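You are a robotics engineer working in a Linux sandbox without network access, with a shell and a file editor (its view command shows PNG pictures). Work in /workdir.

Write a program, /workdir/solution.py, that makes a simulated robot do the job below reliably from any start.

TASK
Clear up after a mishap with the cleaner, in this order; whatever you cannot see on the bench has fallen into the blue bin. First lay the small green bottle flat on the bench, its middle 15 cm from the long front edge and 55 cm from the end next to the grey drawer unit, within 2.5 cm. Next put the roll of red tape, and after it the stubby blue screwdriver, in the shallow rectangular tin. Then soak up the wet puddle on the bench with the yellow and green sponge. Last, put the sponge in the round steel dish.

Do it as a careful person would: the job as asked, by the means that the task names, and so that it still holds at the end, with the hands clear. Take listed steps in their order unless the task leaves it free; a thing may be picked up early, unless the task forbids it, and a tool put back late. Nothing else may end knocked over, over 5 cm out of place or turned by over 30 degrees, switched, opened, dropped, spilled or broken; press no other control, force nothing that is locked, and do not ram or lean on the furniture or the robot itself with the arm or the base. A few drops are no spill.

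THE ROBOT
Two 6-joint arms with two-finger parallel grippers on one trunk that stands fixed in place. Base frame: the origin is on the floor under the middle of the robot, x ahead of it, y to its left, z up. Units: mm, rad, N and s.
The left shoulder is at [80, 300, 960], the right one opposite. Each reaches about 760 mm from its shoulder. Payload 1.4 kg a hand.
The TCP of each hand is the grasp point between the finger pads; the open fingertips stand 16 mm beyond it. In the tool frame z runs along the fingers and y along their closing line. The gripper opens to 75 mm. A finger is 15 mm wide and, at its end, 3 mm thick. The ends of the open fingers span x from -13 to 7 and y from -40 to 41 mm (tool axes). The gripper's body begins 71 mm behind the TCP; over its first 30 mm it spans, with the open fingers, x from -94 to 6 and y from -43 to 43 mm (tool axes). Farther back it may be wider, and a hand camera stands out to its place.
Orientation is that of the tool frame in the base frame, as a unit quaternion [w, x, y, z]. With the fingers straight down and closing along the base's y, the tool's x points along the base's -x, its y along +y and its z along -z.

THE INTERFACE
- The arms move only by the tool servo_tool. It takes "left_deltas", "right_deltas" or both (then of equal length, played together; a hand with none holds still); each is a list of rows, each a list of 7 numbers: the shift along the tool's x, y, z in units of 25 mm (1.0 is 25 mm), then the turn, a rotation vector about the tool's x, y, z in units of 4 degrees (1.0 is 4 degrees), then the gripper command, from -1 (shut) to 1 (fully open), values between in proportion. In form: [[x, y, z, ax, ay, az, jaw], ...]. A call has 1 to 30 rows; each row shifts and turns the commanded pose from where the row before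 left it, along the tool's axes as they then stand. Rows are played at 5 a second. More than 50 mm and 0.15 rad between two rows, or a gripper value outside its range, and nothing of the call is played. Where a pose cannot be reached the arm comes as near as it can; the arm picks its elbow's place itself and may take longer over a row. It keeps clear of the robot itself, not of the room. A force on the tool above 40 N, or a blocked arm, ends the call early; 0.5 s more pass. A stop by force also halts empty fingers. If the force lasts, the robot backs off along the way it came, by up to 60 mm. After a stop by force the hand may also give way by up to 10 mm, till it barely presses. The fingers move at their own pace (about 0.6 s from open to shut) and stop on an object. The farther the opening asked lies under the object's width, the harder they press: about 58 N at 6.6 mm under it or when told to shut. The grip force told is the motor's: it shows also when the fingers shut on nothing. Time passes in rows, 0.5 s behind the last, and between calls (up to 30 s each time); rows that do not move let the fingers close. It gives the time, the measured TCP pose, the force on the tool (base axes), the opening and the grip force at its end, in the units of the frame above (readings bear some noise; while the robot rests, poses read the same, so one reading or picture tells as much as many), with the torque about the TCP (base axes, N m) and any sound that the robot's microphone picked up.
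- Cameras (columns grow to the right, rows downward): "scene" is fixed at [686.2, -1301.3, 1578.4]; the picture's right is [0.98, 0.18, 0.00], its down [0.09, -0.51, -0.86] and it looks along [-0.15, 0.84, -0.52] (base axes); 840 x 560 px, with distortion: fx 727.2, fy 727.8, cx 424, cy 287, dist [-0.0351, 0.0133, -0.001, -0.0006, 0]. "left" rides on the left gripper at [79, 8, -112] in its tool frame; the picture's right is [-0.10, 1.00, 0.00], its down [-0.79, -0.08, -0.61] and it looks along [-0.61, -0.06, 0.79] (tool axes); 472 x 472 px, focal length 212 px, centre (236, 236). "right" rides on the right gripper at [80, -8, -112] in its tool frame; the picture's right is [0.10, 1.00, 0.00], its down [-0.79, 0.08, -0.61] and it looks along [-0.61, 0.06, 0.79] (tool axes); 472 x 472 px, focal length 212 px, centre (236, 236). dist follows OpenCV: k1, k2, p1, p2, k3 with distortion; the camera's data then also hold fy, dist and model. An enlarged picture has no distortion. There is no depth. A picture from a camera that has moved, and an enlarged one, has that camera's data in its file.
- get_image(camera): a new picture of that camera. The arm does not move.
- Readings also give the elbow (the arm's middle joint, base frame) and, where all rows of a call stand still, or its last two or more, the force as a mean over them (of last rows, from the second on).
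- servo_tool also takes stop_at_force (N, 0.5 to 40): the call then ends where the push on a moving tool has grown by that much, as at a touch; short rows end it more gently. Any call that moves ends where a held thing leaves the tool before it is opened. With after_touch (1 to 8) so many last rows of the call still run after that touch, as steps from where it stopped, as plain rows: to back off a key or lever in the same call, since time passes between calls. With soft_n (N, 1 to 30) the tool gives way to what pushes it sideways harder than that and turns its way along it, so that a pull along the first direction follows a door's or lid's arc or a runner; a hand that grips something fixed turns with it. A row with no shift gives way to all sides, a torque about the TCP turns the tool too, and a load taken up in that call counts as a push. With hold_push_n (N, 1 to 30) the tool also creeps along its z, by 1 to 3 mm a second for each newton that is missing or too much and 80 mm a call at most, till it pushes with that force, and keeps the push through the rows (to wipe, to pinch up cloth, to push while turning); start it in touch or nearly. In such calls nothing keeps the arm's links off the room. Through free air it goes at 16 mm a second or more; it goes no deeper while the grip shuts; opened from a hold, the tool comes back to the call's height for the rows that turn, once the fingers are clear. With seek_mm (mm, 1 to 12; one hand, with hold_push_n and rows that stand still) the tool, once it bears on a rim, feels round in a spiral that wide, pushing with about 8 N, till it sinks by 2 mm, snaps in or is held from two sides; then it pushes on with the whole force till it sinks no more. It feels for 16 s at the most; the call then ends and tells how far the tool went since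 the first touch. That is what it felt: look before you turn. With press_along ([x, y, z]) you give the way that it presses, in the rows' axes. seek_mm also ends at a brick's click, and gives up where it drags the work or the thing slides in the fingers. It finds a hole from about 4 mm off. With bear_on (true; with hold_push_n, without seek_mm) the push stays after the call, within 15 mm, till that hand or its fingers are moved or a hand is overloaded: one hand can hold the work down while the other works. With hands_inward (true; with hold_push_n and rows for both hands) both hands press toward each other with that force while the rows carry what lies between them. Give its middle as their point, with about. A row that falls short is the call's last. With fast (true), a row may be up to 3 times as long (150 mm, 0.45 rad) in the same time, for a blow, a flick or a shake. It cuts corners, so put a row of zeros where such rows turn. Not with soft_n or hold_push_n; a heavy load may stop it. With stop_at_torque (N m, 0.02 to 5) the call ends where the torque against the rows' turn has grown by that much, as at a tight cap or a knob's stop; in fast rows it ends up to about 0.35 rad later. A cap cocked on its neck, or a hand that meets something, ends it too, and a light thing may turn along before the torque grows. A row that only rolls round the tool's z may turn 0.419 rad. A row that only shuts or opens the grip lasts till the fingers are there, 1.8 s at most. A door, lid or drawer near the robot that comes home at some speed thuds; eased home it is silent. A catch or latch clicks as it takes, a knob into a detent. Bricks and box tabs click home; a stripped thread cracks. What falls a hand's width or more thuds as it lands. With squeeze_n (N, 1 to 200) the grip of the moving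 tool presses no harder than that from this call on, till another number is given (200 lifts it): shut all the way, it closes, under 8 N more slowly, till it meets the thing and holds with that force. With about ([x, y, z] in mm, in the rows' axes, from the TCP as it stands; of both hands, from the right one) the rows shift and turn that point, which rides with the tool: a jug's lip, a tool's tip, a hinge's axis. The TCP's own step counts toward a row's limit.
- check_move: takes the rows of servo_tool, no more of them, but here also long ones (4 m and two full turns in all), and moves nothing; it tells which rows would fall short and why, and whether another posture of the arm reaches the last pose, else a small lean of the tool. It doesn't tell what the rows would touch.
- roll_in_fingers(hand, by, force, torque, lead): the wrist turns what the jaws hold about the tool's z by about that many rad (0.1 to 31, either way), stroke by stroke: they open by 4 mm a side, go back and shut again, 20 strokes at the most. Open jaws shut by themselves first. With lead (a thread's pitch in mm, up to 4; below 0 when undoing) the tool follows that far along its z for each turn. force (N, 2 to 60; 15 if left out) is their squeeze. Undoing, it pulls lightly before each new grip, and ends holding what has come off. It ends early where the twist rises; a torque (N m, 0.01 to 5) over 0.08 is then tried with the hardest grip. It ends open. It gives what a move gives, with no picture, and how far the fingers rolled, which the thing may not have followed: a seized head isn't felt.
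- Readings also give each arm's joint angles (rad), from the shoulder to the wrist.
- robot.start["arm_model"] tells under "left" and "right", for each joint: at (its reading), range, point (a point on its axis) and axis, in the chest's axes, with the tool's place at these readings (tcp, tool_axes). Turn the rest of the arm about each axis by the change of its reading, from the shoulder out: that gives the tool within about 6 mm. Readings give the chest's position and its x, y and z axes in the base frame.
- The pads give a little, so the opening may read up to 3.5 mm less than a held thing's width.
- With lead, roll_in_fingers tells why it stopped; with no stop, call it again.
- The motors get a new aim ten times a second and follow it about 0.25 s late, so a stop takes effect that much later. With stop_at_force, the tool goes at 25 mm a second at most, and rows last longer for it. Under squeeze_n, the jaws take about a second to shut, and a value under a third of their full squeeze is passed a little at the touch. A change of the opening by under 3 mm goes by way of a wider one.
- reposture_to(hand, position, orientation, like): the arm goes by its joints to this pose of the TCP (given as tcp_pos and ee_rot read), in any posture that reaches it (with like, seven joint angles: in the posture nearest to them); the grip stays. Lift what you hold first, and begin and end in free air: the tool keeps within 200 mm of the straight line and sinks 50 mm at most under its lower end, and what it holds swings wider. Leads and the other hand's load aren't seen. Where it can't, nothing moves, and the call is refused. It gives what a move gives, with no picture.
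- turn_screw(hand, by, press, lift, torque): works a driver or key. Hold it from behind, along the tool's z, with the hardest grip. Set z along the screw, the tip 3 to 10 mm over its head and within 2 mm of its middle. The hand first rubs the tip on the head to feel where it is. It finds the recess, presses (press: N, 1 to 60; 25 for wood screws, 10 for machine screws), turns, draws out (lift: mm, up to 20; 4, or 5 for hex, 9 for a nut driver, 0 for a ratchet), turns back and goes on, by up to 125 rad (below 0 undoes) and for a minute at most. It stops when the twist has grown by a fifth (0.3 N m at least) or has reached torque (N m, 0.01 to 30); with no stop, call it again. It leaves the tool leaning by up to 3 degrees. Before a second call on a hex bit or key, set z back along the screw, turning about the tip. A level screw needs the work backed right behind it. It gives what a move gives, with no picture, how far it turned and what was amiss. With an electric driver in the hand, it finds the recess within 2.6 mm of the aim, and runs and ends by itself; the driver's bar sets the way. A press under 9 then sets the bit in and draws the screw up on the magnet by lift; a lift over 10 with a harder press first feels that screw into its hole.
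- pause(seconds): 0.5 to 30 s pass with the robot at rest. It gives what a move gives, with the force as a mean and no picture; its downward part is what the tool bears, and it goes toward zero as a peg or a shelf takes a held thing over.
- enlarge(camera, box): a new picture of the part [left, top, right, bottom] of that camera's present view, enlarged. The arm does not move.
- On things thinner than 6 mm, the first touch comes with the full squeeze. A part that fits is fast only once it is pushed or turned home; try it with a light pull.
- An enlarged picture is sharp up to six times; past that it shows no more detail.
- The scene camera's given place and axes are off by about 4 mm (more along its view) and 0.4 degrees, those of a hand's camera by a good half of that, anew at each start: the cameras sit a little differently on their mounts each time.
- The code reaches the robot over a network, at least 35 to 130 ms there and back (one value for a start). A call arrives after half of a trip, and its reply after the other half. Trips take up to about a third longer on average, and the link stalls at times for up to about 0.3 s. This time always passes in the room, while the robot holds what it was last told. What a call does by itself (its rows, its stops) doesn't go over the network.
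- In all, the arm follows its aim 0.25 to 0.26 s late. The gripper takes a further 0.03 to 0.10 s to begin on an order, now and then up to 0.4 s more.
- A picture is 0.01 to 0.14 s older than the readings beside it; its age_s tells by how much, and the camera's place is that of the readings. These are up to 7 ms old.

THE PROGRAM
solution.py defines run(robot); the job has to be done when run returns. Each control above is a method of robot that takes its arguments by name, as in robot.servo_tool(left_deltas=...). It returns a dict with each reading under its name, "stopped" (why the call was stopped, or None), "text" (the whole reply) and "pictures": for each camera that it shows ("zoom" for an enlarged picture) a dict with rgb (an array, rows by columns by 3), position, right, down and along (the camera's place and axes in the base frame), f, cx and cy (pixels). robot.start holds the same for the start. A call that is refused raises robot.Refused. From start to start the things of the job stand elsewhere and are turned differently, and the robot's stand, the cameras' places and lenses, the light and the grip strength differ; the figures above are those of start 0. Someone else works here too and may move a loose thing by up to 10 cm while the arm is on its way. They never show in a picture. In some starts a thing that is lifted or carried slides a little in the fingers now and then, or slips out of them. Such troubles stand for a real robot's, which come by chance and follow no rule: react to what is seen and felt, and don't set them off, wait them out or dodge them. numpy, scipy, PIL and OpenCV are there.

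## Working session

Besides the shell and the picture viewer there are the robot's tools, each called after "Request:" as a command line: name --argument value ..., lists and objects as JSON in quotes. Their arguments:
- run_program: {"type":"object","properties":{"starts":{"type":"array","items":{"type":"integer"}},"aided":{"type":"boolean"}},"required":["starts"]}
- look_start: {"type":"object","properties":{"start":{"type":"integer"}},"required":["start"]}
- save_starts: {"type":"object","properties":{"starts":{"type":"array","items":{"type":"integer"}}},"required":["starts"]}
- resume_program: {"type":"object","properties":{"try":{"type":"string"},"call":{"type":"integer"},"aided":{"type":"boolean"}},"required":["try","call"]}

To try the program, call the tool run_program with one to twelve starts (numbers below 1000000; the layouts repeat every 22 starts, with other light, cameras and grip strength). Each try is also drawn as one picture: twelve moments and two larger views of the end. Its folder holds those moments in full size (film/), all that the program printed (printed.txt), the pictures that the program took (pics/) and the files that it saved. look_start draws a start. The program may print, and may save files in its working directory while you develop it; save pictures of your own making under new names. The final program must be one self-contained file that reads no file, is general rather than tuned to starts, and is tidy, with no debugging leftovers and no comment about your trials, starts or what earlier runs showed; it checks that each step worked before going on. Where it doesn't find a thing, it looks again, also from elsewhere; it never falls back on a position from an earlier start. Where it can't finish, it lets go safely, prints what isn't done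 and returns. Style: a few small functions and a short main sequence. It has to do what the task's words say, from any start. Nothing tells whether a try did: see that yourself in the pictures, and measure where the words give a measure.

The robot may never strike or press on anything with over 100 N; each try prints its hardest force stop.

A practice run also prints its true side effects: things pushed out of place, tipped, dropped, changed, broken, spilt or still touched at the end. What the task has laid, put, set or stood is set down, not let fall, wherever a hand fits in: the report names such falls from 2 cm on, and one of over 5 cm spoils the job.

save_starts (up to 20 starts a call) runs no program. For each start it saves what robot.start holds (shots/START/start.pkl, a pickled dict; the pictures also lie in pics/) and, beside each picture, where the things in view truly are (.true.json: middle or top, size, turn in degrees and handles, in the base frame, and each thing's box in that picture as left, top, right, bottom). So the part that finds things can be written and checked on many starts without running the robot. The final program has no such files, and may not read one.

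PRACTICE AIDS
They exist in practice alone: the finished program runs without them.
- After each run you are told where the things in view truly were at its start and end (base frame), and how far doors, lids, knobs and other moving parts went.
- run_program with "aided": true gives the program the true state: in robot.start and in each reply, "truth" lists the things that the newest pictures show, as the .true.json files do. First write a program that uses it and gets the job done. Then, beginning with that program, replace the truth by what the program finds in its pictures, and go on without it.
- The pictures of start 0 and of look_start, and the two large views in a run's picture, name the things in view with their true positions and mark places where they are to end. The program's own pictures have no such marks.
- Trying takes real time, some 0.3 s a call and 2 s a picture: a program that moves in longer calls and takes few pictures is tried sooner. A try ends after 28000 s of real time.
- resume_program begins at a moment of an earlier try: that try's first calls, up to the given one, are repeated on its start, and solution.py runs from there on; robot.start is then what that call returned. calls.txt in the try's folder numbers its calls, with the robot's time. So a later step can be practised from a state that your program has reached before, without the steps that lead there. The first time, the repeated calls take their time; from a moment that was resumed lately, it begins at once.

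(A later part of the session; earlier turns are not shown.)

Request:
run_program --starts '[4,16,7,10,13,18]' --aided true

```text
start 4: the program ran to its end; ended at 756 s after 380 calls; force stops 0; side effects: none; picture: runs/029_start4/film.png
truly, at the start (base frame, mm): cleaner bottle middle [434.0, -179.0, 786.0], turned -166.0 degrees; wide bench top top [550.0, -70.0, 760.0], turned -90.0 degrees; insulating tape middle [491.0, -118.0, 773.0], turned -90.0 degrees; cleaner tin middle [526.0, -332.0, 776.0], turned -82.0 degrees; stubby screwdriver middle [410.0, -90.0, 780.0], turned -90.0 degrees; sponge middle [591.0, 75.0, 776.0]; screw dish middle [397.0, 353.0, 781.0], turned 17.0 degrees; core offcut middle [525.0, -211.0, 767.0], turned 8.0 degrees; bottle cap middle [421.0, -129.0, 786.0], turned -166.0 degrees; steel bin middle [470.0, -130.0, 802.0], turned -90.0 degrees; copper coil middle [652.0, -310.0, 778.0], turned -125.0 degrees; choke core middle [656.0, -297.0, 778.0], turned -125.0 degrees; dust brush middle [650.0, 280.0, 768.0], turned -86.0 degrees; copper coil middle [666.0, -289.0, 778.0], turned -125.0 degrees; core offcut middle [464.0, -40.0, 767.0], turned 109.0 degrees; copper coil middle [665.0, -379.0, 778.0], turned -70.0 degrees
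truly, at the end (base frame, mm): cleaner bottle middle [397.0, 97.0, 782.0], turned -119.0 degrees; wide bench top top [550.0, -70.0, 760.0], turned -90.0 degrees; insulating tape middle [544.0, -361.0, 773.0], turned -105.0 degrees; cleaner tin middle [529.0, -335.0, 776.0], turned -81.0 degrees; stubby screwdriver middle [391.0, -149.0, 780.0], turned -95.0 degrees; sponge middle [591.0, 75.0, 776.0]; screw dish middle [397.0, 353.0, 781.0], turned 17.0 degrees; steel bin middle [471.0, -130.0, 802.0], turned -90.0 degrees; core offcut middle [465.0, -40.0, 767.0], turned 108.0 degrees; core offcut middle [526.0, -212.0, 767.0], turned 8.0 degrees; core offcut middle [525.0, -46.0, 767.0], turned -72.0 degrees; bottle cap middle [352.0, 123.0, 782.0], turned -119.0 degrees; pliers middle [704.0, -178.0, 768.0], turned -15.0 degrees; choke core middle [656.0, -297.0, 778.0], turned -125.0 degrees; copper coil middle [666.0, -289.0, 778.0], turned -125.0 degrees; copper coil middle [652.0, -310.0, 778.0], turned -125.0 degrees
truly, parts that move: supply rocker switch turns from -11 (shut) to 11 (open) degrees: -11 at the start, -11 to -11 on the way, -11 at the end; scrap scale tare button slides from 0 (shut) to 2 (open) mm: -0 at the start, -0 to -0 on the way, -0 at the end
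DROPPED bottle wall 0
Trying again, because the bottle had to be drawn to a better place.
Trying again, because the bottle had to be drawn to a better place.
Trying again, because the bottle had to be drawn to a better place.
DROPPED bottle wall 3
Trying again, because the bottle had to be drawn to a better place.
DROPPED screwdriver wall 0
Trying again, because the screwdriver had to be drawn to a better place.
Trying again, because the screwdriver had to be drawn to a better place.
Trying again, because the screwdriver had to be drawn to a better place.
Trying again, because the screwdriver had to be drawn to a better place.
DROPPED screwdriver wall 0
Trying again, because the screwdriver had to be drawn to a better place.
Trying again, because the screwdriver had to be drawn to a better place.
Trying again, because the screwdriver had to be drawn to a better place.
Trying again, because the screwdriver had to be drawn to a better place.
Trying again, because the screwdriver had to be drawn to a better place.
Trying again, because the screwdriver had to be drawn to a better place.
Trying again, because the screwdriver had to be drawn to a better place.
Trying again, because the screwdriver had to be drawn to a better place.
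Trying again, because the screwdriver had to be drawn to a better place.
Trying again, because the screwdriver had to be drawn to a better place.
Stopped, because the screwdriver could not be put in its place. Not done: put the screwdriver in the tin, soak up the puddle, put the sponge in the dish, check the bottle.

start 16: the program ran to its end; ended at 414 s after 217 calls; force stops 0; side effects: none; picture: runs/029_start16/film.png
truly, at the start (base frame, mm): cleaner bottle middle [484.0, -279.0, 786.0], turned -166.0 degrees; insulating tape middle [541.0, -218.0, 773.0], turned -90.0 degrees; cleaner tin middle [566.0, -542.0, 776.0], turned 159.0 degrees; stubby screwdriver middle [460.0, -190.0, 780.0], turned -90.0 degrees; sponge middle [643.0, -9.0, 776.0]; screw dish middle [544.0, 269.0, 781.0], turned -73.0 degrees; bottle cap middle [471.0, -229.0, 786.0], turned -166.0 degrees; steel bin middle [520.0, -230.0, 802.0], turned -90.0 degrees; core offcut middle [575.0, -311.0, 767.0], turned 8.0 degrees; core offcut middle [514.0, -140.0, 767.0], turned 109.0 degrees; core offcut middle [574.0, -146.0, 767.0], turned -71.0 degrees; choke core middle [706.0, -397.0, 778.0], turned -125.0 degrees; copper coil middle [702.0, -410.0, 778.0], turned -125.0 degrees; dust brush middle [700.0, 180.0, 768.0], turned -86.0 degrees; copper coil middle [716.0, -389.0, 778.0], turned -125.0 degrees; pliers middle [754.0, -278.0, 768.0], turned -15.0 degrees
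truly, at the end (base frame, mm): cleaner bottle middle [451.0, -10.0, 782.0], turned 44.0 degrees; wide bench top top [600.0, -170.0, 760.0], turned -90.0 degrees; insulating tape middle [542.0, -516.0, 773.0], turned -169.0 degrees; cleaner tin middle [563.0, -538.0, 776.0], turned 158.0 degrees; stubby screwdriver middle [565.0, -564.0, 773.0], turned 172.0 degrees; sponge middle [643.0, -9.0, 776.0]; screw dish middle [544.0, 269.0, 781.0], turned -73.0 degrees; core offcut middle [575.0, -311.0, 767.0], turned 9.0 degrees; steel bin middle [520.0, -230.0, 802.0], turned -90.0 degrees; copper coil middle [702.0, -410.0, 778.0], turned -125.0 degrees; scrap scale tare button middle [704.0, 360.0, 779.0], slid to -0.0 (shut 0.0, open 2.0); choke core middle [706.0, -397.0, 778.0], turned -125.0 degrees; copper coil middle [716.0, -389.0, 778.0], turned -125.0 degrees; copper coil middle [715.0, -479.0, 778.0], turned -70.0 degrees; choke core middle [715.0, -492.0, 778.0], turned -70.0 degrees; core offcut middle [514.0, -140.0, 767.0], turned 109.0 degrees
truly, parts that move: scrap scale tare button slides from 0 (shut) to 2 (open) mm: -0 at the start, -0 to -0 on the way, -0 at the end
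DROPPED bottle wall 3
DROPPED bottle wall 2
Trying again, because the bottle had to be drawn to a better place.
DROPPED screwdriver wall 0
Trying again, because the screwdriver had to be drawn to a better place.
DROPPED screwdriver wall 0
Trying again, because the screwdriver had to be drawn to a better place.
Stopped, because test over. Not done: soak up the puddle, put the sponge in the dish, check the bottle.

start 7: the program ran to its end; ended at 500 s after 252 calls; force stops 0; side effects: none; picture: runs/029_start7/film.png
truly, at the start (base frame, mm): cleaner bottle middle [534.0, -229.0, 786.0], turned -166.0 degrees; insulating tape middle [591.0, -168.0, 773.0], turned -90.0 degrees; cleaner tin middle [499.0, -388.0, 776.0], turned 41.0 degrees; stubby screwdriver middle [510.0, -140.0, 780.0], turned -90.0 degrees; sponge middle [688.0, 18.0, 776.0]; screw dish middle [619.0, 375.0, 781.0], turned 97.0 degrees; bottle cap middle [521.0, -179.0, 786.0], turned -166.0 degrees; steel bin middle [570.0, -180.0, 802.0], turned -90.0 degrees; core offcut middle [625.0, -261.0, 767.0], turned 8.0 degrees; core offcut middle [564.0, -90.0, 767.0], turned 109.0 degrees; core offcut middle [624.0, -96.0, 767.0], turned -71.0 degrees; choke core middle [756.0, -347.0, 778.0], turned -125.0 degrees; copper coil middle [752.0, -360.0, 778.0], turned -125.0 degrees; dust brush middle [750.0, 230.0, 768.0], turned -86.0 degrees; copper coil middle [766.0, -339.0, 778.0], turned -125.0 degrees; steel yoke middle [781.0, -365.0, 778.0], turned -125.0 degrees
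truly, at the end (base frame, mm): cleaner bottle middle [506.0, 52.0, 782.0], turned 105.0 degrees; wide bench top top [650.0, -120.0, 760.0], turned -90.0 degrees; insulating tape middle [466.0, -396.0, 773.0], turned 101.0 degrees; cleaner tin middle [495.0, -387.0, 776.0], turned 38.0 degrees; stubby screwdriver middle [514.0, -393.0, 786.0], turned -146.0 degrees; sponge middle [688.0, 18.0, 776.0]; screw dish middle [619.0, 375.0, 781.0], turned 97.0 degrees; core offcut middle [622.0, -260.0, 767.0], turned 9.0 degrees; steel bin middle [567.0, -179.0, 802.0], turned -89.0 degrees; scrap scale tare button middle [754.0, 410.0, 779.0], slid to -0.0 (shut 0.0, open 2.0); copper coil middle [752.0, -360.0, 778.0], turned -125.0 degrees; choke core middle [765.0, -442.0, 778.0], turned -70.0 degrees; choke core middle [756.0, -347.0, 778.0], turned -125.0 degrees; copper coil middle [765.0, -429.0, 778.0], turned -70.0 degrees; copper coil middle [773.0, -452.0, 778.0], turned -70.0 degrees; copper coil middle [766.0, -339.0, 778.0], turned -125.0 degrees
truly, parts that move: scrap scale tare button slides from 0 (shut) to 2 (open) mm: -0 at the start, -0 to -0 on the way, -0 at the end
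DROPPED bottle wall 0
Trying again, because the bottle had to be drawn to a better place.
DROPPED bottle wall 0
Trying again, because the bottle had to be drawn to a better place.
DROPPED screwdriver wall 0
Trying again, because the screwdriver had to be drawn to a better place.
Trying again, because the screwdriver had to be drawn to a better place.
DROPPED screwdriver wall 0
Stopped, because test over. Not done: soak up the puddle, put the sponge in the dish, check the bottle.

start 10: the program ran to its end; ended at 509 s after 261 calls; force stops 0; side effects: none; picture: runs/029_start10/film.png
truly, at the start (base frame, mm): cleaner bottle middle [484.0, -179.0, 786.0], turned -166.0 degrees; insulating tape middle [541.0, -118.0, 773.0], turned -90.0 degrees; cleaner tin middle [546.0, -459.0, 776.0], turned -48.0 degrees; stubby screwdriver middle [460.0, -90.0, 780.0], turned -90.0 degrees; sponge middle [641.0, 84.0, 776.0]; screw dish middle [489.0, 352.0, 781.0], turned 47.0 degrees; bottle cap middle [471.0, -129.0, 786.0], turned -166.0 degrees; core offcut middle [575.0, -211.0, 767.0], turned 8.0 degrees; steel bin middle [520.0, -130.0, 802.0], turned -90.0 degrees; core offcut middle [514.0, -40.0, 767.0], turned 109.0 degrees; copper coil middle [702.0, -310.0, 778.0], turned -125.0 degrees; choke core middle [706.0, -297.0, 778.0], turned -125.0 degrees; core offcut middle [574.0, -46.0, 767.0], turned -71.0 degrees; dust brush middle [700.0, 280.0, 768.0], turned -86.0 degrees; copper coil middle [716.0, -289.0, 778.0], turned -125.0 degrees; copper coil middle [715.0, -379.0, 778.0], turned -70.0 degrees
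truly, at the end (base frame, mm): cleaner bottle middle [457.0, 109.0, 782.0], turned 60.0 degrees; wide bench top top [600.0, -70.0, 760.0], turned -90.0 degrees; insulating tape middle [514.0, -448.0, 773.0], turned 1.0 degrees; cleaner tin middle [543.0, -460.0, 776.0], turned -47.0 degrees; stubby screwdriver middle [558.0, -459.0, 781.0], turned 126.0 degrees; sponge middle [641.0, 84.0, 776.0]; screw dish middle [489.0, 352.0, 781.0], turned 47.0 degrees; choke core middle [715.0, -392.0, 778.0], turned -70.0 degrees; copper coil middle [715.0, -379.0, 778.0], turned -70.0 degrees; copper coil middle [723.0, -402.0, 778.0], turned -70.0 degrees; copper coil middle [702.0, -310.0, 778.0], turned -125.0 degrees; steel bin middle [519.0, -127.0, 802.0], turned -90.0 degrees; choke core middle [706.0, -297.0, 778.0], turned -125.0 degrees; dust brush middle [700.0, 280.0, 768.0], turned -86.0 degrees; copper coil middle [716.0, -289.0, 778.0], turned -125.0 degrees; steel yoke middle [744.0, -381.0, 778.0], turned -70.0 degrees
truly, parts that move: supply rocker switch turns from -11 (shut) to 11 (open) degrees: -11 at the start, -11 to -11 on the way, -11 at the end
DROPPED bottle wall 2
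Trying again, because the bottle had to be drawn to a better place.
Trying again, because the bottle had to be drawn to a better place.
DROPPED bottle wall 0
Trying again, because the bottle had to be drawn to a better place.
DROPPED screwdriver wall 0
Trying again, because the screwdriver had to be drawn to a better place.
DROPPED screwdriver wall 0
Stopped, because test over. Not done: soak up the puddle, put the sponge in the dish, check the bottle.

start 13: the program ran to its end; ended at 500 s after 254 calls; force stops 0; side effects: none; picture: runs/029_start13/film.png
truly, at the start (base frame, mm): cleaner bottle middle [434.0, -229.0, 786.0], turned -166.0 degrees; wide bench top top [550.0, -120.0, 760.0], turned -90.0 degrees; insulating tape middle [491.0, -168.0, 773.0], turned -90.0 degrees; cleaner tin middle [423.0, -523.0, 776.0], turned 92.0 degrees; stubby screwdriver middle [410.0, -140.0, 780.0], turned -90.0 degrees; sponge middle [584.0, 48.0, 776.0]; screw dish middle [412.0, 316.0, 781.0], turned 148.0 degrees; bottle cap middle [421.0, -179.0, 786.0], turned -166.0 degrees; steel bin middle [470.0, -180.0, 802.0], turned -90.0 degrees; core offcut middle [525.0, -261.0, 767.0], turned 8.0 degrees; core offcut middle [464.0, -90.0, 767.0], turned 109.0 degrees; core offcut middle [524.0, -96.0, 767.0], turned -71.0 degrees; choke core middle [656.0, -347.0, 778.0], turned -125.0 degrees; copper coil middle [652.0, -360.0, 778.0], turned -125.0 degrees; dust brush middle [650.0, 230.0, 768.0], turned -86.0 degrees; copper coil middle [666.0, -339.0, 778.0], turned -125.0 degrees
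truly, at the end (base frame, mm): cleaner bottle middle [402.0, 48.0, 782.0], turned -120.0 degrees; wide bench top top [550.0, -120.0, 760.0], turned -90.0 degrees; insulating tape middle [408.0, -546.0, 773.0], turned -143.0 degrees; cleaner tin middle [420.0, -517.0, 776.0], turned 88.0 degrees; stubby screwdriver middle [424.0, -503.0, 788.0], turned -112.0 degrees; sponge middle [584.0, 48.0, 776.0]; screw dish middle [412.0, 316.0, 781.0], turned 148.0 degrees; core offcut middle [521.0, -261.0, 767.0], turned 7.0 degrees; scrap scale tare button middle [654.0, 410.0, 779.0], slid to -0.0 (shut 0.0, open 2.0); copper coil middle [652.0, -360.0, 778.0], turned -125.0 degrees; steel bin middle [466.0, -180.0, 802.0], turned -90.0 degrees; choke core middle [665.0, -442.0, 778.0], turned -70.0 degrees; copper coil middle [665.0, -429.0, 778.0], turned -70.0 degrees; choke core middle [656.0, -347.0, 778.0], turned -125.0 degrees; copper coil middle [673.0, -452.0, 778.0], turned -70.0 degrees; copper coil middle [666.0, -339.0, 778.0], turned -125.0 degrees
truly, parts that move: scrap scale tare button slides from 0 (shut) to 2 (open) mm: -0 at the start, -0 to -0 on the way, -0 at the end
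DROPPED bottle wall 0
Trying again, because the bottle had to be drawn to a better place.
Trying again, because the right arm was stopped: stopped in row 6 (right hand): the held thing left the tool; the commanded pose is now the measured one.
DROPPED bottle wall 0
Trying again, because the bottle had to be drawn to a better place.
DROPPED screwdriver wall 0
DROPPED screwdriver wall 3
Trying again, because the screwdriver had to be drawn to a better place.
Trying again, because the screwdriver had to be drawn to a better place.
Stopped, because test over. Not done: soak up the puddle, put the sponge in the dish, check the bottle.

start 18: the program ran to its end; ended at 450 s after 237 calls; force stops 0; side effects: none; picture: runs/029_start18/film.png
truly, at the start (base frame, mm): cleaner bottle middle [484.0, -179.0, 786.0], turned -166.0 degrees; insulating tape middle [541.0, -118.0, 773.0], turned -90.0 degrees; cleaner tin middle [479.0, -340.0, 776.0], turned -51.0 degrees; stubby screwdriver middle [460.0, -90.0, 780.0], turned -90.0 degrees; sponge middle [649.0, 76.0, 776.0]; screw dish middle [530.0, 336.0, 781.0], turned 68.0 degrees; bottle cap middle [471.0, -129.0, 786.0], turned -166.0 degrees; core offcut middle [575.0, -211.0, 767.0], turned 8.0 degrees; steel bin middle [520.0, -130.0, 802.0], turned -90.0 degrees; core offcut middle [514.0, -40.0, 767.0], turned 109.0 degrees; copper coil middle [702.0, -310.0, 778.0], turned -125.0 degrees; dust brush middle [700.0, 280.0, 768.0], turned -86.0 degrees; choke core middle [706.0, -297.0, 778.0], turned -125.0 degrees; core offcut middle [574.0, -46.0, 767.0], turned -71.0 degrees; copper coil middle [716.0, -289.0, 778.0], turned -125.0 degrees; copper coil middle [715.0, -379.0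, 778.0], turned -70.0 degrees
truly, at the end (base frame, mm): cleaner bottle middle [455.0, 95.0, 782.0], turned -76.0 degrees; insulating tape middle [472.0, -305.0, 773.0], turned 125.0 degrees; cleaner tin middle [480.0, -334.0, 776.0], turned -52.0 degrees; stubby screwdriver middle [474.0, -351.0, 780.0], turned 131.0 degrees; sponge middle [649.0, 76.0, 776.0]; screw dish middle [530.0, 336.0, 781.0], turned 68.0 degrees; scrap scale tare button middle [704.0, 460.0, 779.0], slid to -0.0 (shut 0.0, open 2.0); choke core middle [715.0, -392.0, 778.0], turned -70.0 degrees; copper coil middle [715.0, -379.0, 778.0], turned -70.0 degrees; steel bin middle [520.0, -136.0, 802.0], turned -90.0 degrees; copper coil middle [723.0, -402.0, 778.0], turned -70.0 degrees; copper coil middle [702.0, -310.0, 778.0], turned -125.0 degrees; dust brush middle [700.0, 280.0, 768.0], turned -86.0 degrees; choke core middle [706.0, -297.0, 778.0], turned -125.0 degrees; bottle cap middle [404.0, 83.0, 782.0], turned -76.0 degrees; copper coil middle [716.0, -289.0, 778.0], turned -125.0 degrees
truly, parts that move: scrap scale tare button slides from 0 (shut) to 2 (open) mm: -0 at the start, -0 to -0 on the way, -0 at the end
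DROPPED bottle wall 0
Trying again, because something is under the right hand.
Trying again, because the bottle had to be drawn to a better place.
DROPPED bottle wall 3
Trying again, because the bottle had to be drawn to a better place.
DROPPED screwdriver wall 0
DROPPED screwdriver wall 0
Stopped, because test over. Not done: soak up the puddle, put the sponge in the dish, check the bottle.
```

```bash
cd /workdir; ls; ls runs | tail -20; cat runs/029_start4/dev.txt | tail -120
```

```text
__pycache__
build.sh
cache.py
chk.py
crop.py
dev.py
dev_driver.py
dev_sponge.py
dev_wall.py
drop.py
e1.py
e2.py
e3.py
ed.py
explib.py
final_v3.py
intin.py
jl.py
mont.py
off.py
old
p1_see.py
p2_move.py
p3_task.py
pics
pud.py
pud2.py
pud3.py
runs
shots
show.py
slam.py
solution.py
sp.py
start0
t1.py
t10.py
t11.py
t12.py
t13.py
t14.py
t15.py
t16.py
t2.py
t20.py
t21.py
t22.py
t23.py
t24.py
t25.py
t26.py
t27.py
t28.py
t29.py
t3.py
t30.py
t31.py
t32.py
t33.py
t34.py
t35.py
t36.py
t37.py
t38.py
t39.py
t4.py
t40.py
t41.py
t42.py
t43.py
t5.py
t6.py
t7.py
t8.py
t9.py
tinlog.py
tools.py
trk.py
truepose.py
v
wetshow.py
x1.py
x2.py
x3.py
x4.py
025_start301
025_start302
025_start303
025_start304
025_start305
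025_start306
026_start306
027_start306
028_start0
028_start1
028_start16
028_start2
028_start4
028_start9
029_start10
029_start13
029_start16
029_start18
029_start4
029_start7
285 move r [ 393. -138.  900.] [88. 17. 11.] d [ 0. -4. -0.] F [ 4.  2. -1.] o 0.2 sp -0
286 look r [-1.   2.5 -6.4  0.6 -2.  -0.6] 101 120
286 confirm screwdriver 0.45  [ 392. -127.] 272 err [-0. -2.] 4 z780 tilt 0  seen 1.00
287 move r [ 395. -133.  825.] [90. 15. 19.] d [-4.  0. -1.] F [-4. -2.  1.] o 0.2 sp 6
288 trim r [ 400. -133.  826.] [89. 15. 18.] d [ 1.  0. -0.] F [-4. -2. -0.] o 0.2 sp 7
289 move r [ 393. -134.  808.] [90. 14. 18.] d [ 1. -0.  2.] F [1. 0. 1.] o 0.2 sp 17
290 move r [ 432. -132.  807.] [90. 15. 16.] d [ 1. -0. -1.] F [-5. -1. -0.] o 0.2 sp 3
290 PRINT Trying again, because the screwdriver had to be drawn to a better place.
292 move r [ 433. -132.  842.] [91. 16. 13.] d [ 2.  1. -0.] F [ 6.  2. -0.] o 0.2 sp 1
293 move r [ 433. -132.  902.] [92. 20.  7.] d [1. 0. 2.] F [7. 2. 0.] o 0.2 sp 1
294 move r [ 448. -199.  938.] [27.  4. -6.] d [-1. -0. -2.] F [4. 2. 0.] o 0.2 sp 1
295 look r [-0.1  2.6 -4.   0.5 -2.1 -0.7] 715 120
295 spot screwdriver 0.40  [ 392. -125.] 269 err [-0.  0.] 1 z780 tilt 0  FOUND form 0 rival 0.32
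295 spot blue bin 0.70  [ 470. -132.] 90 err [-1. -2.] 0 z802 tilt 0  FOUND form 0 rival 0.41
296 jaws r [ 448. -199.  940.] [27.  4. -6.] d [0. 0. 0.] F [ 2.  1. -0.] o 0.2 sp 1
297 move r [ 393. -129.  902.] [87. 18. 11.] d [1. 2. 2.] F [3. 0. 1.] o 0.2 sp -0
298 look r [-1.   1.8 -4.6  0.4 -1.9 -1. ] 93 120
298 confirm screwdriver 0.43  [ 392. -127.] 272 err [-0. -2.] 4 z780 tilt 0  seen 1.00
299 move r [ 397. -133.  825.] [89. 15. 18.] d [-2. -1. -1.] F [-3.  0.  1.] o 0.2 sp 8
300 trim r [ 399. -131.  825.] [90. 15. 18.] d [ 0.  1. -2.] F [-3. -2. -0.] o 0.2 sp 8
301 move r [ 392. -132.  808.] [89. 15. 18.] d [0. 1. 2.] F [ 2. -0.  2.] o 0.2 sp 20
302 move r [ 430. -131.  807.] [89. 15. 17.] d [-1.  0. -1.] F [-6. -1. -0.] o 0.2 sp 3
302 PRINT Trying again, because the screwdriver had to be drawn to a better place.
304 move r [ 432. -130.  842.] [90. 17. 14.] d [ 2.  0. -0.] F [10.  4. -1.] o 0.2 sp 1
305 move r [ 431. -131.  903.] [91. 19.  7.] d [ 1. -0.  3.] F [-2.  0. -2.] o 0.2 sp 1
306 move r [ 415. -124.  940.] [27.  4. -7.] d [ 0.  1. -0.] F [5. 2. 2.] o 0.2 sp 7
307 look r [-0.6  2.3 -5.3  0.9 -2.1 -1.1] 787 120
307 spot screwdriver 0.35 LOW [ 390. -126.] 267 err [-1. -1.] -1 z780 tilt 0  FOUND form 0 rival 0.19
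307 spot blue bin 0.62  [ 471. -132.] 90 err [ 0. -2.] 0 z802 tilt 0  FOUND form 0 rival 0.37
308 jaws r [ 414. -125.  939.] [27.  5. -7.] d [0. 0. 0.] F [5. 2. 1.] o 0.2 sp 7
309 move r [ 390. -132.  899.] [86. 14. 10.] d [-0. -1. -1.] F [4. 3. 0.] o 0.2 sp 1
310 look r [-2.8  2.1 -5.2  0.6 -1.7 -0.8] 108 120
310 confirm screwdriver 0.44  [ 390. -128.] 270 err [-1. -3.] 2 z780 tilt 0  seen 1.00
311 move r [ 396. -133.  826.] [88. 10. 18.] d [-1. -1. -1.] F [-6. -1.  1.] o 0.2 sp 2
312 move r [ 391. -130.  808.] [89. 10. 18.] d [-0.  1.  1.] F [-0. -1.  2.] o 0.2 sp 14
313 move r [ 430. -131.  806.] [89. 11. 15.] d [ 1. -0. -1.] F [-9. -3.  2.] o 0.2 sp 4
313 PRINT Trying again, because the screwdriver had to be drawn to a better place.
315 move r [ 431. -131.  842.] [89. 13. 13.] d [0. 0. 1.] F [ 4.  1. -1.] o 0.2 sp -0
316 move r [ 430. -130.  901.] [90. 16.  7.] d [0. 1. 1.] F [9. 4. 1.] o 0.2 sp 0
317 move r [ 414. -126.  941.] [27.  4. -7.] d [1. 1. 1.] F [ 2.  2. -1.] o 0.2 sp 8
318 look r [-0.6  2.5 -4.6  0.9 -2.  -1.1] 786 120
318 spot screwdriver 0.39 LOW [ 391. -126.] 267 err [-1. -1.] -0 z780 tilt 0  FOUND form 0 rival 0.14
318 spot blue bin 0.63  [ 471. -132.] 90 err [ 0. -2.] 0 z802 tilt 0  FOUND form 0 rival 0.36
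319 jaws r [ 416. -126.  941.] [26.  4. -7.] d [0. 0. 0.] F [3. 1. 0.] o 0.2 sp 8
320 move r [ 392. -134.  900.] [85. 18. 11.] d [ 1. -2. -0.] F [5. 3. 0.] o 0.2 sp 1
321 look r [-2.5  2.5 -5.6  0.6 -1.7 -0.8] 91 120
321 confirm screwdriver 0.44  [ 391. -125.] 270 err [-1.  0.] 3 z780 tilt 0  seen 1.00
322 move r [ 394. -131.  825.] [88. 15. 18.] d [-3.  0. -1.] F [-2. -1.  1.] o 0.2 sp 9
323 trim r [ 399. -133.  825.] [88. 15. 17.] d [ 1. -1. -1.] F [-4. -1. -0.] o 0.2 sp 9
324 move r [ 392. -130.  808.] [88. 15. 17.] d [1. 2. 1.] F [ 0. -1.  1.] o 0.2 sp 22
325 move r [ 432. -130.  807.] [88. 16. 16.] d [ 2. -1. -0.] F [1. 1. 0.] o 0.2 sp 4
325 PRINT Trying again, because the screwdriver had to be drawn to a better place.
327 move r [ 432. -131.  841.] [88. 17. 14.] d [-0. -0. -1.] F [ 5.  0. -0.] o 0.2 sp 1
328 move r [ 433. -131.  901.] [90. 20.  8.] d [ 0. -0.  1.] F [6. 2. 0.] o 0.2 sp -1
329 move r [377. -50. 940.] [27.  4. -7.] d [-1.  3.  0.] F [-0. -1. -2.] o 0.2 sp 3
330 look r [-2.   4.2 -6.   1.  -1.9 -1.1] 689 120
330 spot screwdriver 0.21 LOW [ 393. -128.] 270 err [ 1. -3.] 3 z780 tilt 0  FOUND form 0 rival 0.21
330 spot blue bin 0.41  [ 470. -131.] 90 err [-1. -1.] 0 z802 tilt 0  FOUND form 0 rival 0.26
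331 jaws r [378. -51. 940.] [26.  4. -7.] d [0. 0. 0.] F [ 1. -1. -2.] o 0.2 sp 3
332 move r [ 396. -138.  901.] [89. 18. 10.] d [ 3. -3.  1.] F [-0.  0.  0.] o 0.2 sp 1
333 look r [-1.9  3.6 -6.3  0.6 -2.  -0.8] 116 120
333 confirm screwdriver 0.43  [ 392. -125.] 270 err [-0. -0.] 3 z780 tilt 0  seen 1.00
334 move r [ 394. -133.  824.] [87. 15. 18.] d [-5. -0. -2.] F [-6. -2.  0.] o 0.2 sp 7
335 trim r [ 402. -132.  827.] [88. 16. 17.] d [3. 1. 0.] F [ 4.  2. -1.] o 0.2 sp 9
336 trim r [ 398. -133.  826.] [88. 15. 18.] d [-1. -1. -0.] F [-4. -1. -0.] o 0.2 sp 8
337 move r [ 393. -132.  807.] [87. 15. 18.] d [1. 1. 1.] F [2. 1. 2.] o 0.2 sp 20
338 move r [ 432. -131.  806.] [88. 16. 16.] d [ 1.  1. -0.] F [3. 2. 0.] o 0.2 sp 2
338 PRINT Trying again, because the screwdriver had to be drawn to a better place.
340 move r [ 431. -132.  840.] [88. 17. 14.] d [-1. -1. -1.] F [ 6.  1. -1.] o 0.2 sp 1
341 move r [ 436. -130.  903.] [90. 20.  6.] d [4. 1. 3.] F [6. 2. 1.] o 0.2 sp 2
342 move r [ 449. -199.  937.] [27.  4. -7.] d [-1. -1. -3.] F [-1.  1. -2.] o 0.2 sp 2
343 look r [-0.3  2.4 -4.3  0.6 -2.1 -0.8] 738 120
343 spot screwdriver 0.42  [ 391. -126.] 267 err [-1. -1.] -0 z780 tilt 0  FOUND form 0 rival 0.29
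343 spot blue bin 0.71  [ 470. -132.] 90 err [-1. -2.] 0 z802 tilt 0  FOUND form 0 rival 0.41
344 jaws r [ 450. -200.  940.] [27.  4. -6.] d [0. 0. 0.] F [ 2.  0. -1.] o 0.2 sp 2
345 move r [ 393. -131.  902.] [85. 18. 11.] d [2. 1. 2.] F [9. 2. 1.] o 0.2 sp 1
346 look r [-2.5  1.6 -5.1  0.3 -1.8 -1.1] 89 120
346 confirm screwdriver 0.42  [ 391. -124.] 270 err [-1.  1.] 3 z780 tilt 0  seen 1.00
347 move r [ 395. -131.  824.] [87. 15. 18.] d [-2.  0. -2.] F [-7. -3.  0.] o 0.2 sp 10
348 trim r [ 398. -131.  825.] [87. 15. 17.] d [-0.  0. -1.] F [-1.  0. -1.] o 0.2 sp 10
349 move r [ 391. -131.  806.] [87. 15. 18.] d [-1.  0.  0.] F [-7. -1.  2.] o 0.2 sp 23
350 move r [ 430. -130.  808.] [87. 16. 17.] d [2. 0. 1.] F [-11.  -2.   0.] o 0.2 sp 0
350 PRINT Trying again, because the screwdriver had to be drawn to a better place.
352 move r [ 432. -131.  843.] [88. 17. 13.] d [ 1. -0.  0.] F [ 9.  3. -1.] o 0.2 sp 3
353 move r [ 432. -130.  901.] [89. 20.  8.] d [1. 0. 1.] F [ 7.  3. -0.] o 0.2 sp 1
354 move r [ 413. -123.  940.] [27.  4. -7.] d [-1.  2.  0.] F [9. 3. 2.] o 0.2 sp 7
355 look r [-0.6  2.2 -5.1  0.9 -2.  -1. ] 791 120
355 spot screwdriver 0.37 LOW [ 391. -126.] 265 err [-1. -1.] -2 z780 tilt 0  FOUND form 0 rival 0.19
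355 spot blue bin 0.63  [ 471. -132.] 90 err [ 0. -2.] 0 z802 tilt 0  FOUND form 0 rival 0.37
356 jaws r [ 414. -124.  940.] [27.  5. -7.] d [0. 0. 0.] F [4. 0. 1.] o 0.2 sp 8
357 move r [ 391. -134.  900.] [83. 19. 11.] d [-1. -2.  0.] F [-1.  0. -1.] o 0.2 sp 1
358 look r [-2.   2.8 -4.8  0.5 -1.8 -0.7] 92 120
358 confirm screwdriver 0.42  [ 391. -126.] 270 err [-1. -1.] 3 z780 tilt 0  seen 1.00
359 move r [ 397. -133.  824.] [86. 16. 20.] d [-2. -1. -2.] F [-6. -2. -0.] o 0.2 sp 1
360 trim r [ 402. -131.  826.] [87. 16. 19.] d [3. 1. 1.] F [-0.  0.  0.] o 0.2 sp 1
361 trim r [ 397. -131.  824.] [87. 16. 20.] d [-2.  1. -1.] F [0. 0. 1.] o 0.2 sp 1
362 trim r [ 400. -133.  825.] [87. 16. 19.] d [ 1. -1. -1.] F [-0.  0. -1.] o 0.2 sp 1
363 move r [ 392. -131.  806.] [86. 16. 21.] d [0. 1. 0.] F [5. 1. 1.] o 0.2 sp 9
364 move r [ 430. -131.  807.] [87. 17. 17.] d [1. 1. 1.] F [-8. -1.  1.] o 0.2 sp 3
364 PRINT Trying again, because the screwdriver had to be drawn to a better place.
366 move r [ 431. -131.  841.] [88. 18. 14.] d [ 1.  0. -1.] F [ 5.  2. -1.] o 0.2 sp 1
367 move r [ 431. -132.  903.] [89. 21.  8.] d [ 1. -1.  3.] F [7. 2. 1.] o 0.2 sp 1
368 move r [ 414. -124.  939.] [27.  4. -7.] d [ 1.  2. -1.] F [5. 3. 1.] o 0.2 sp 8
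369 look r [-0.8  2.6 -5.   0.8 -2.1 -1.1] 789 120
369 spot screwdriver 0.36 LOW [ 391. -126.] 265 err [-1. -1.] -2 z780 tilt 0  FOUND form 0 rival 0.18
369 spot blue bin 0.63  [ 471. -132.] 90 err [ 0. -2.] 0 z802 tilt 0  FOUND form 0 rival 0.37
370 jaws r [ 414. -126.  938.] [27.  4. -7.] d [0. 0. 0.] F [4. 1. 0.] o 0.2 sp 8
371 move r [ 391. -132.  902.] [84. 15. 10.] d [-0. -1.  2.] F [1. 1. 1.] o 0.2 sp -0
372 look r [-2.4  3.4 -5.7  0.6 -1.9 -0.8] 105 120
372 confirm screwdriver 0.45  [ 391. -124.] 270 err [-1.  1.] 3 z780 tilt 0  seen 1.00
373 move r [ 395. -130.  824.] [88. 10. 18.] d [-3. -1. -3.] F [-4. -1. -0.] o 0.2 sp 2
374 trim r [ 400. -130.  826.] [88. 11. 17.] d [ 2. -0. -0.] F [-1. -0. -1.] o 0.2 sp 2
375 trim r [ 398. -129.  827.] [88. 10. 17.] d [-1.  0.  0.] F [ 2.  1. -2.] o 0.2 sp 2
376 move r [ 392. -129.  807.] [88. 10. 18.] d [0. 0. 1.] F [ 0. -1.  2.] o 0.2 sp 12
377 move r [ 430. -131.  806.] [88. 11. 15.] d [-0. -1. -1.] F [-5. -1.  1.] o 0.2 sp 2
377 PRINT Trying again, because the screwdriver had to be drawn to a better place.
379 move r [ 432. -130.  841.] [89. 13. 12.] d [ 2.  1. -1.] F [ 1.  0. -0.] o 0.2 sp 1
380 move r [ 430. -131.  902.] [90. 16.  6.] d [ 0. -0.  2.] F [ 2.  0. -1.] o 0.2 sp -0
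380 PRINT Stopped, because the screwdriver could not be put in its place. Not done: put the screwdriver in the tin, soak up the puddle, put the sponge in the dish, check the bottle.
380 cpu 165 MB 452
```

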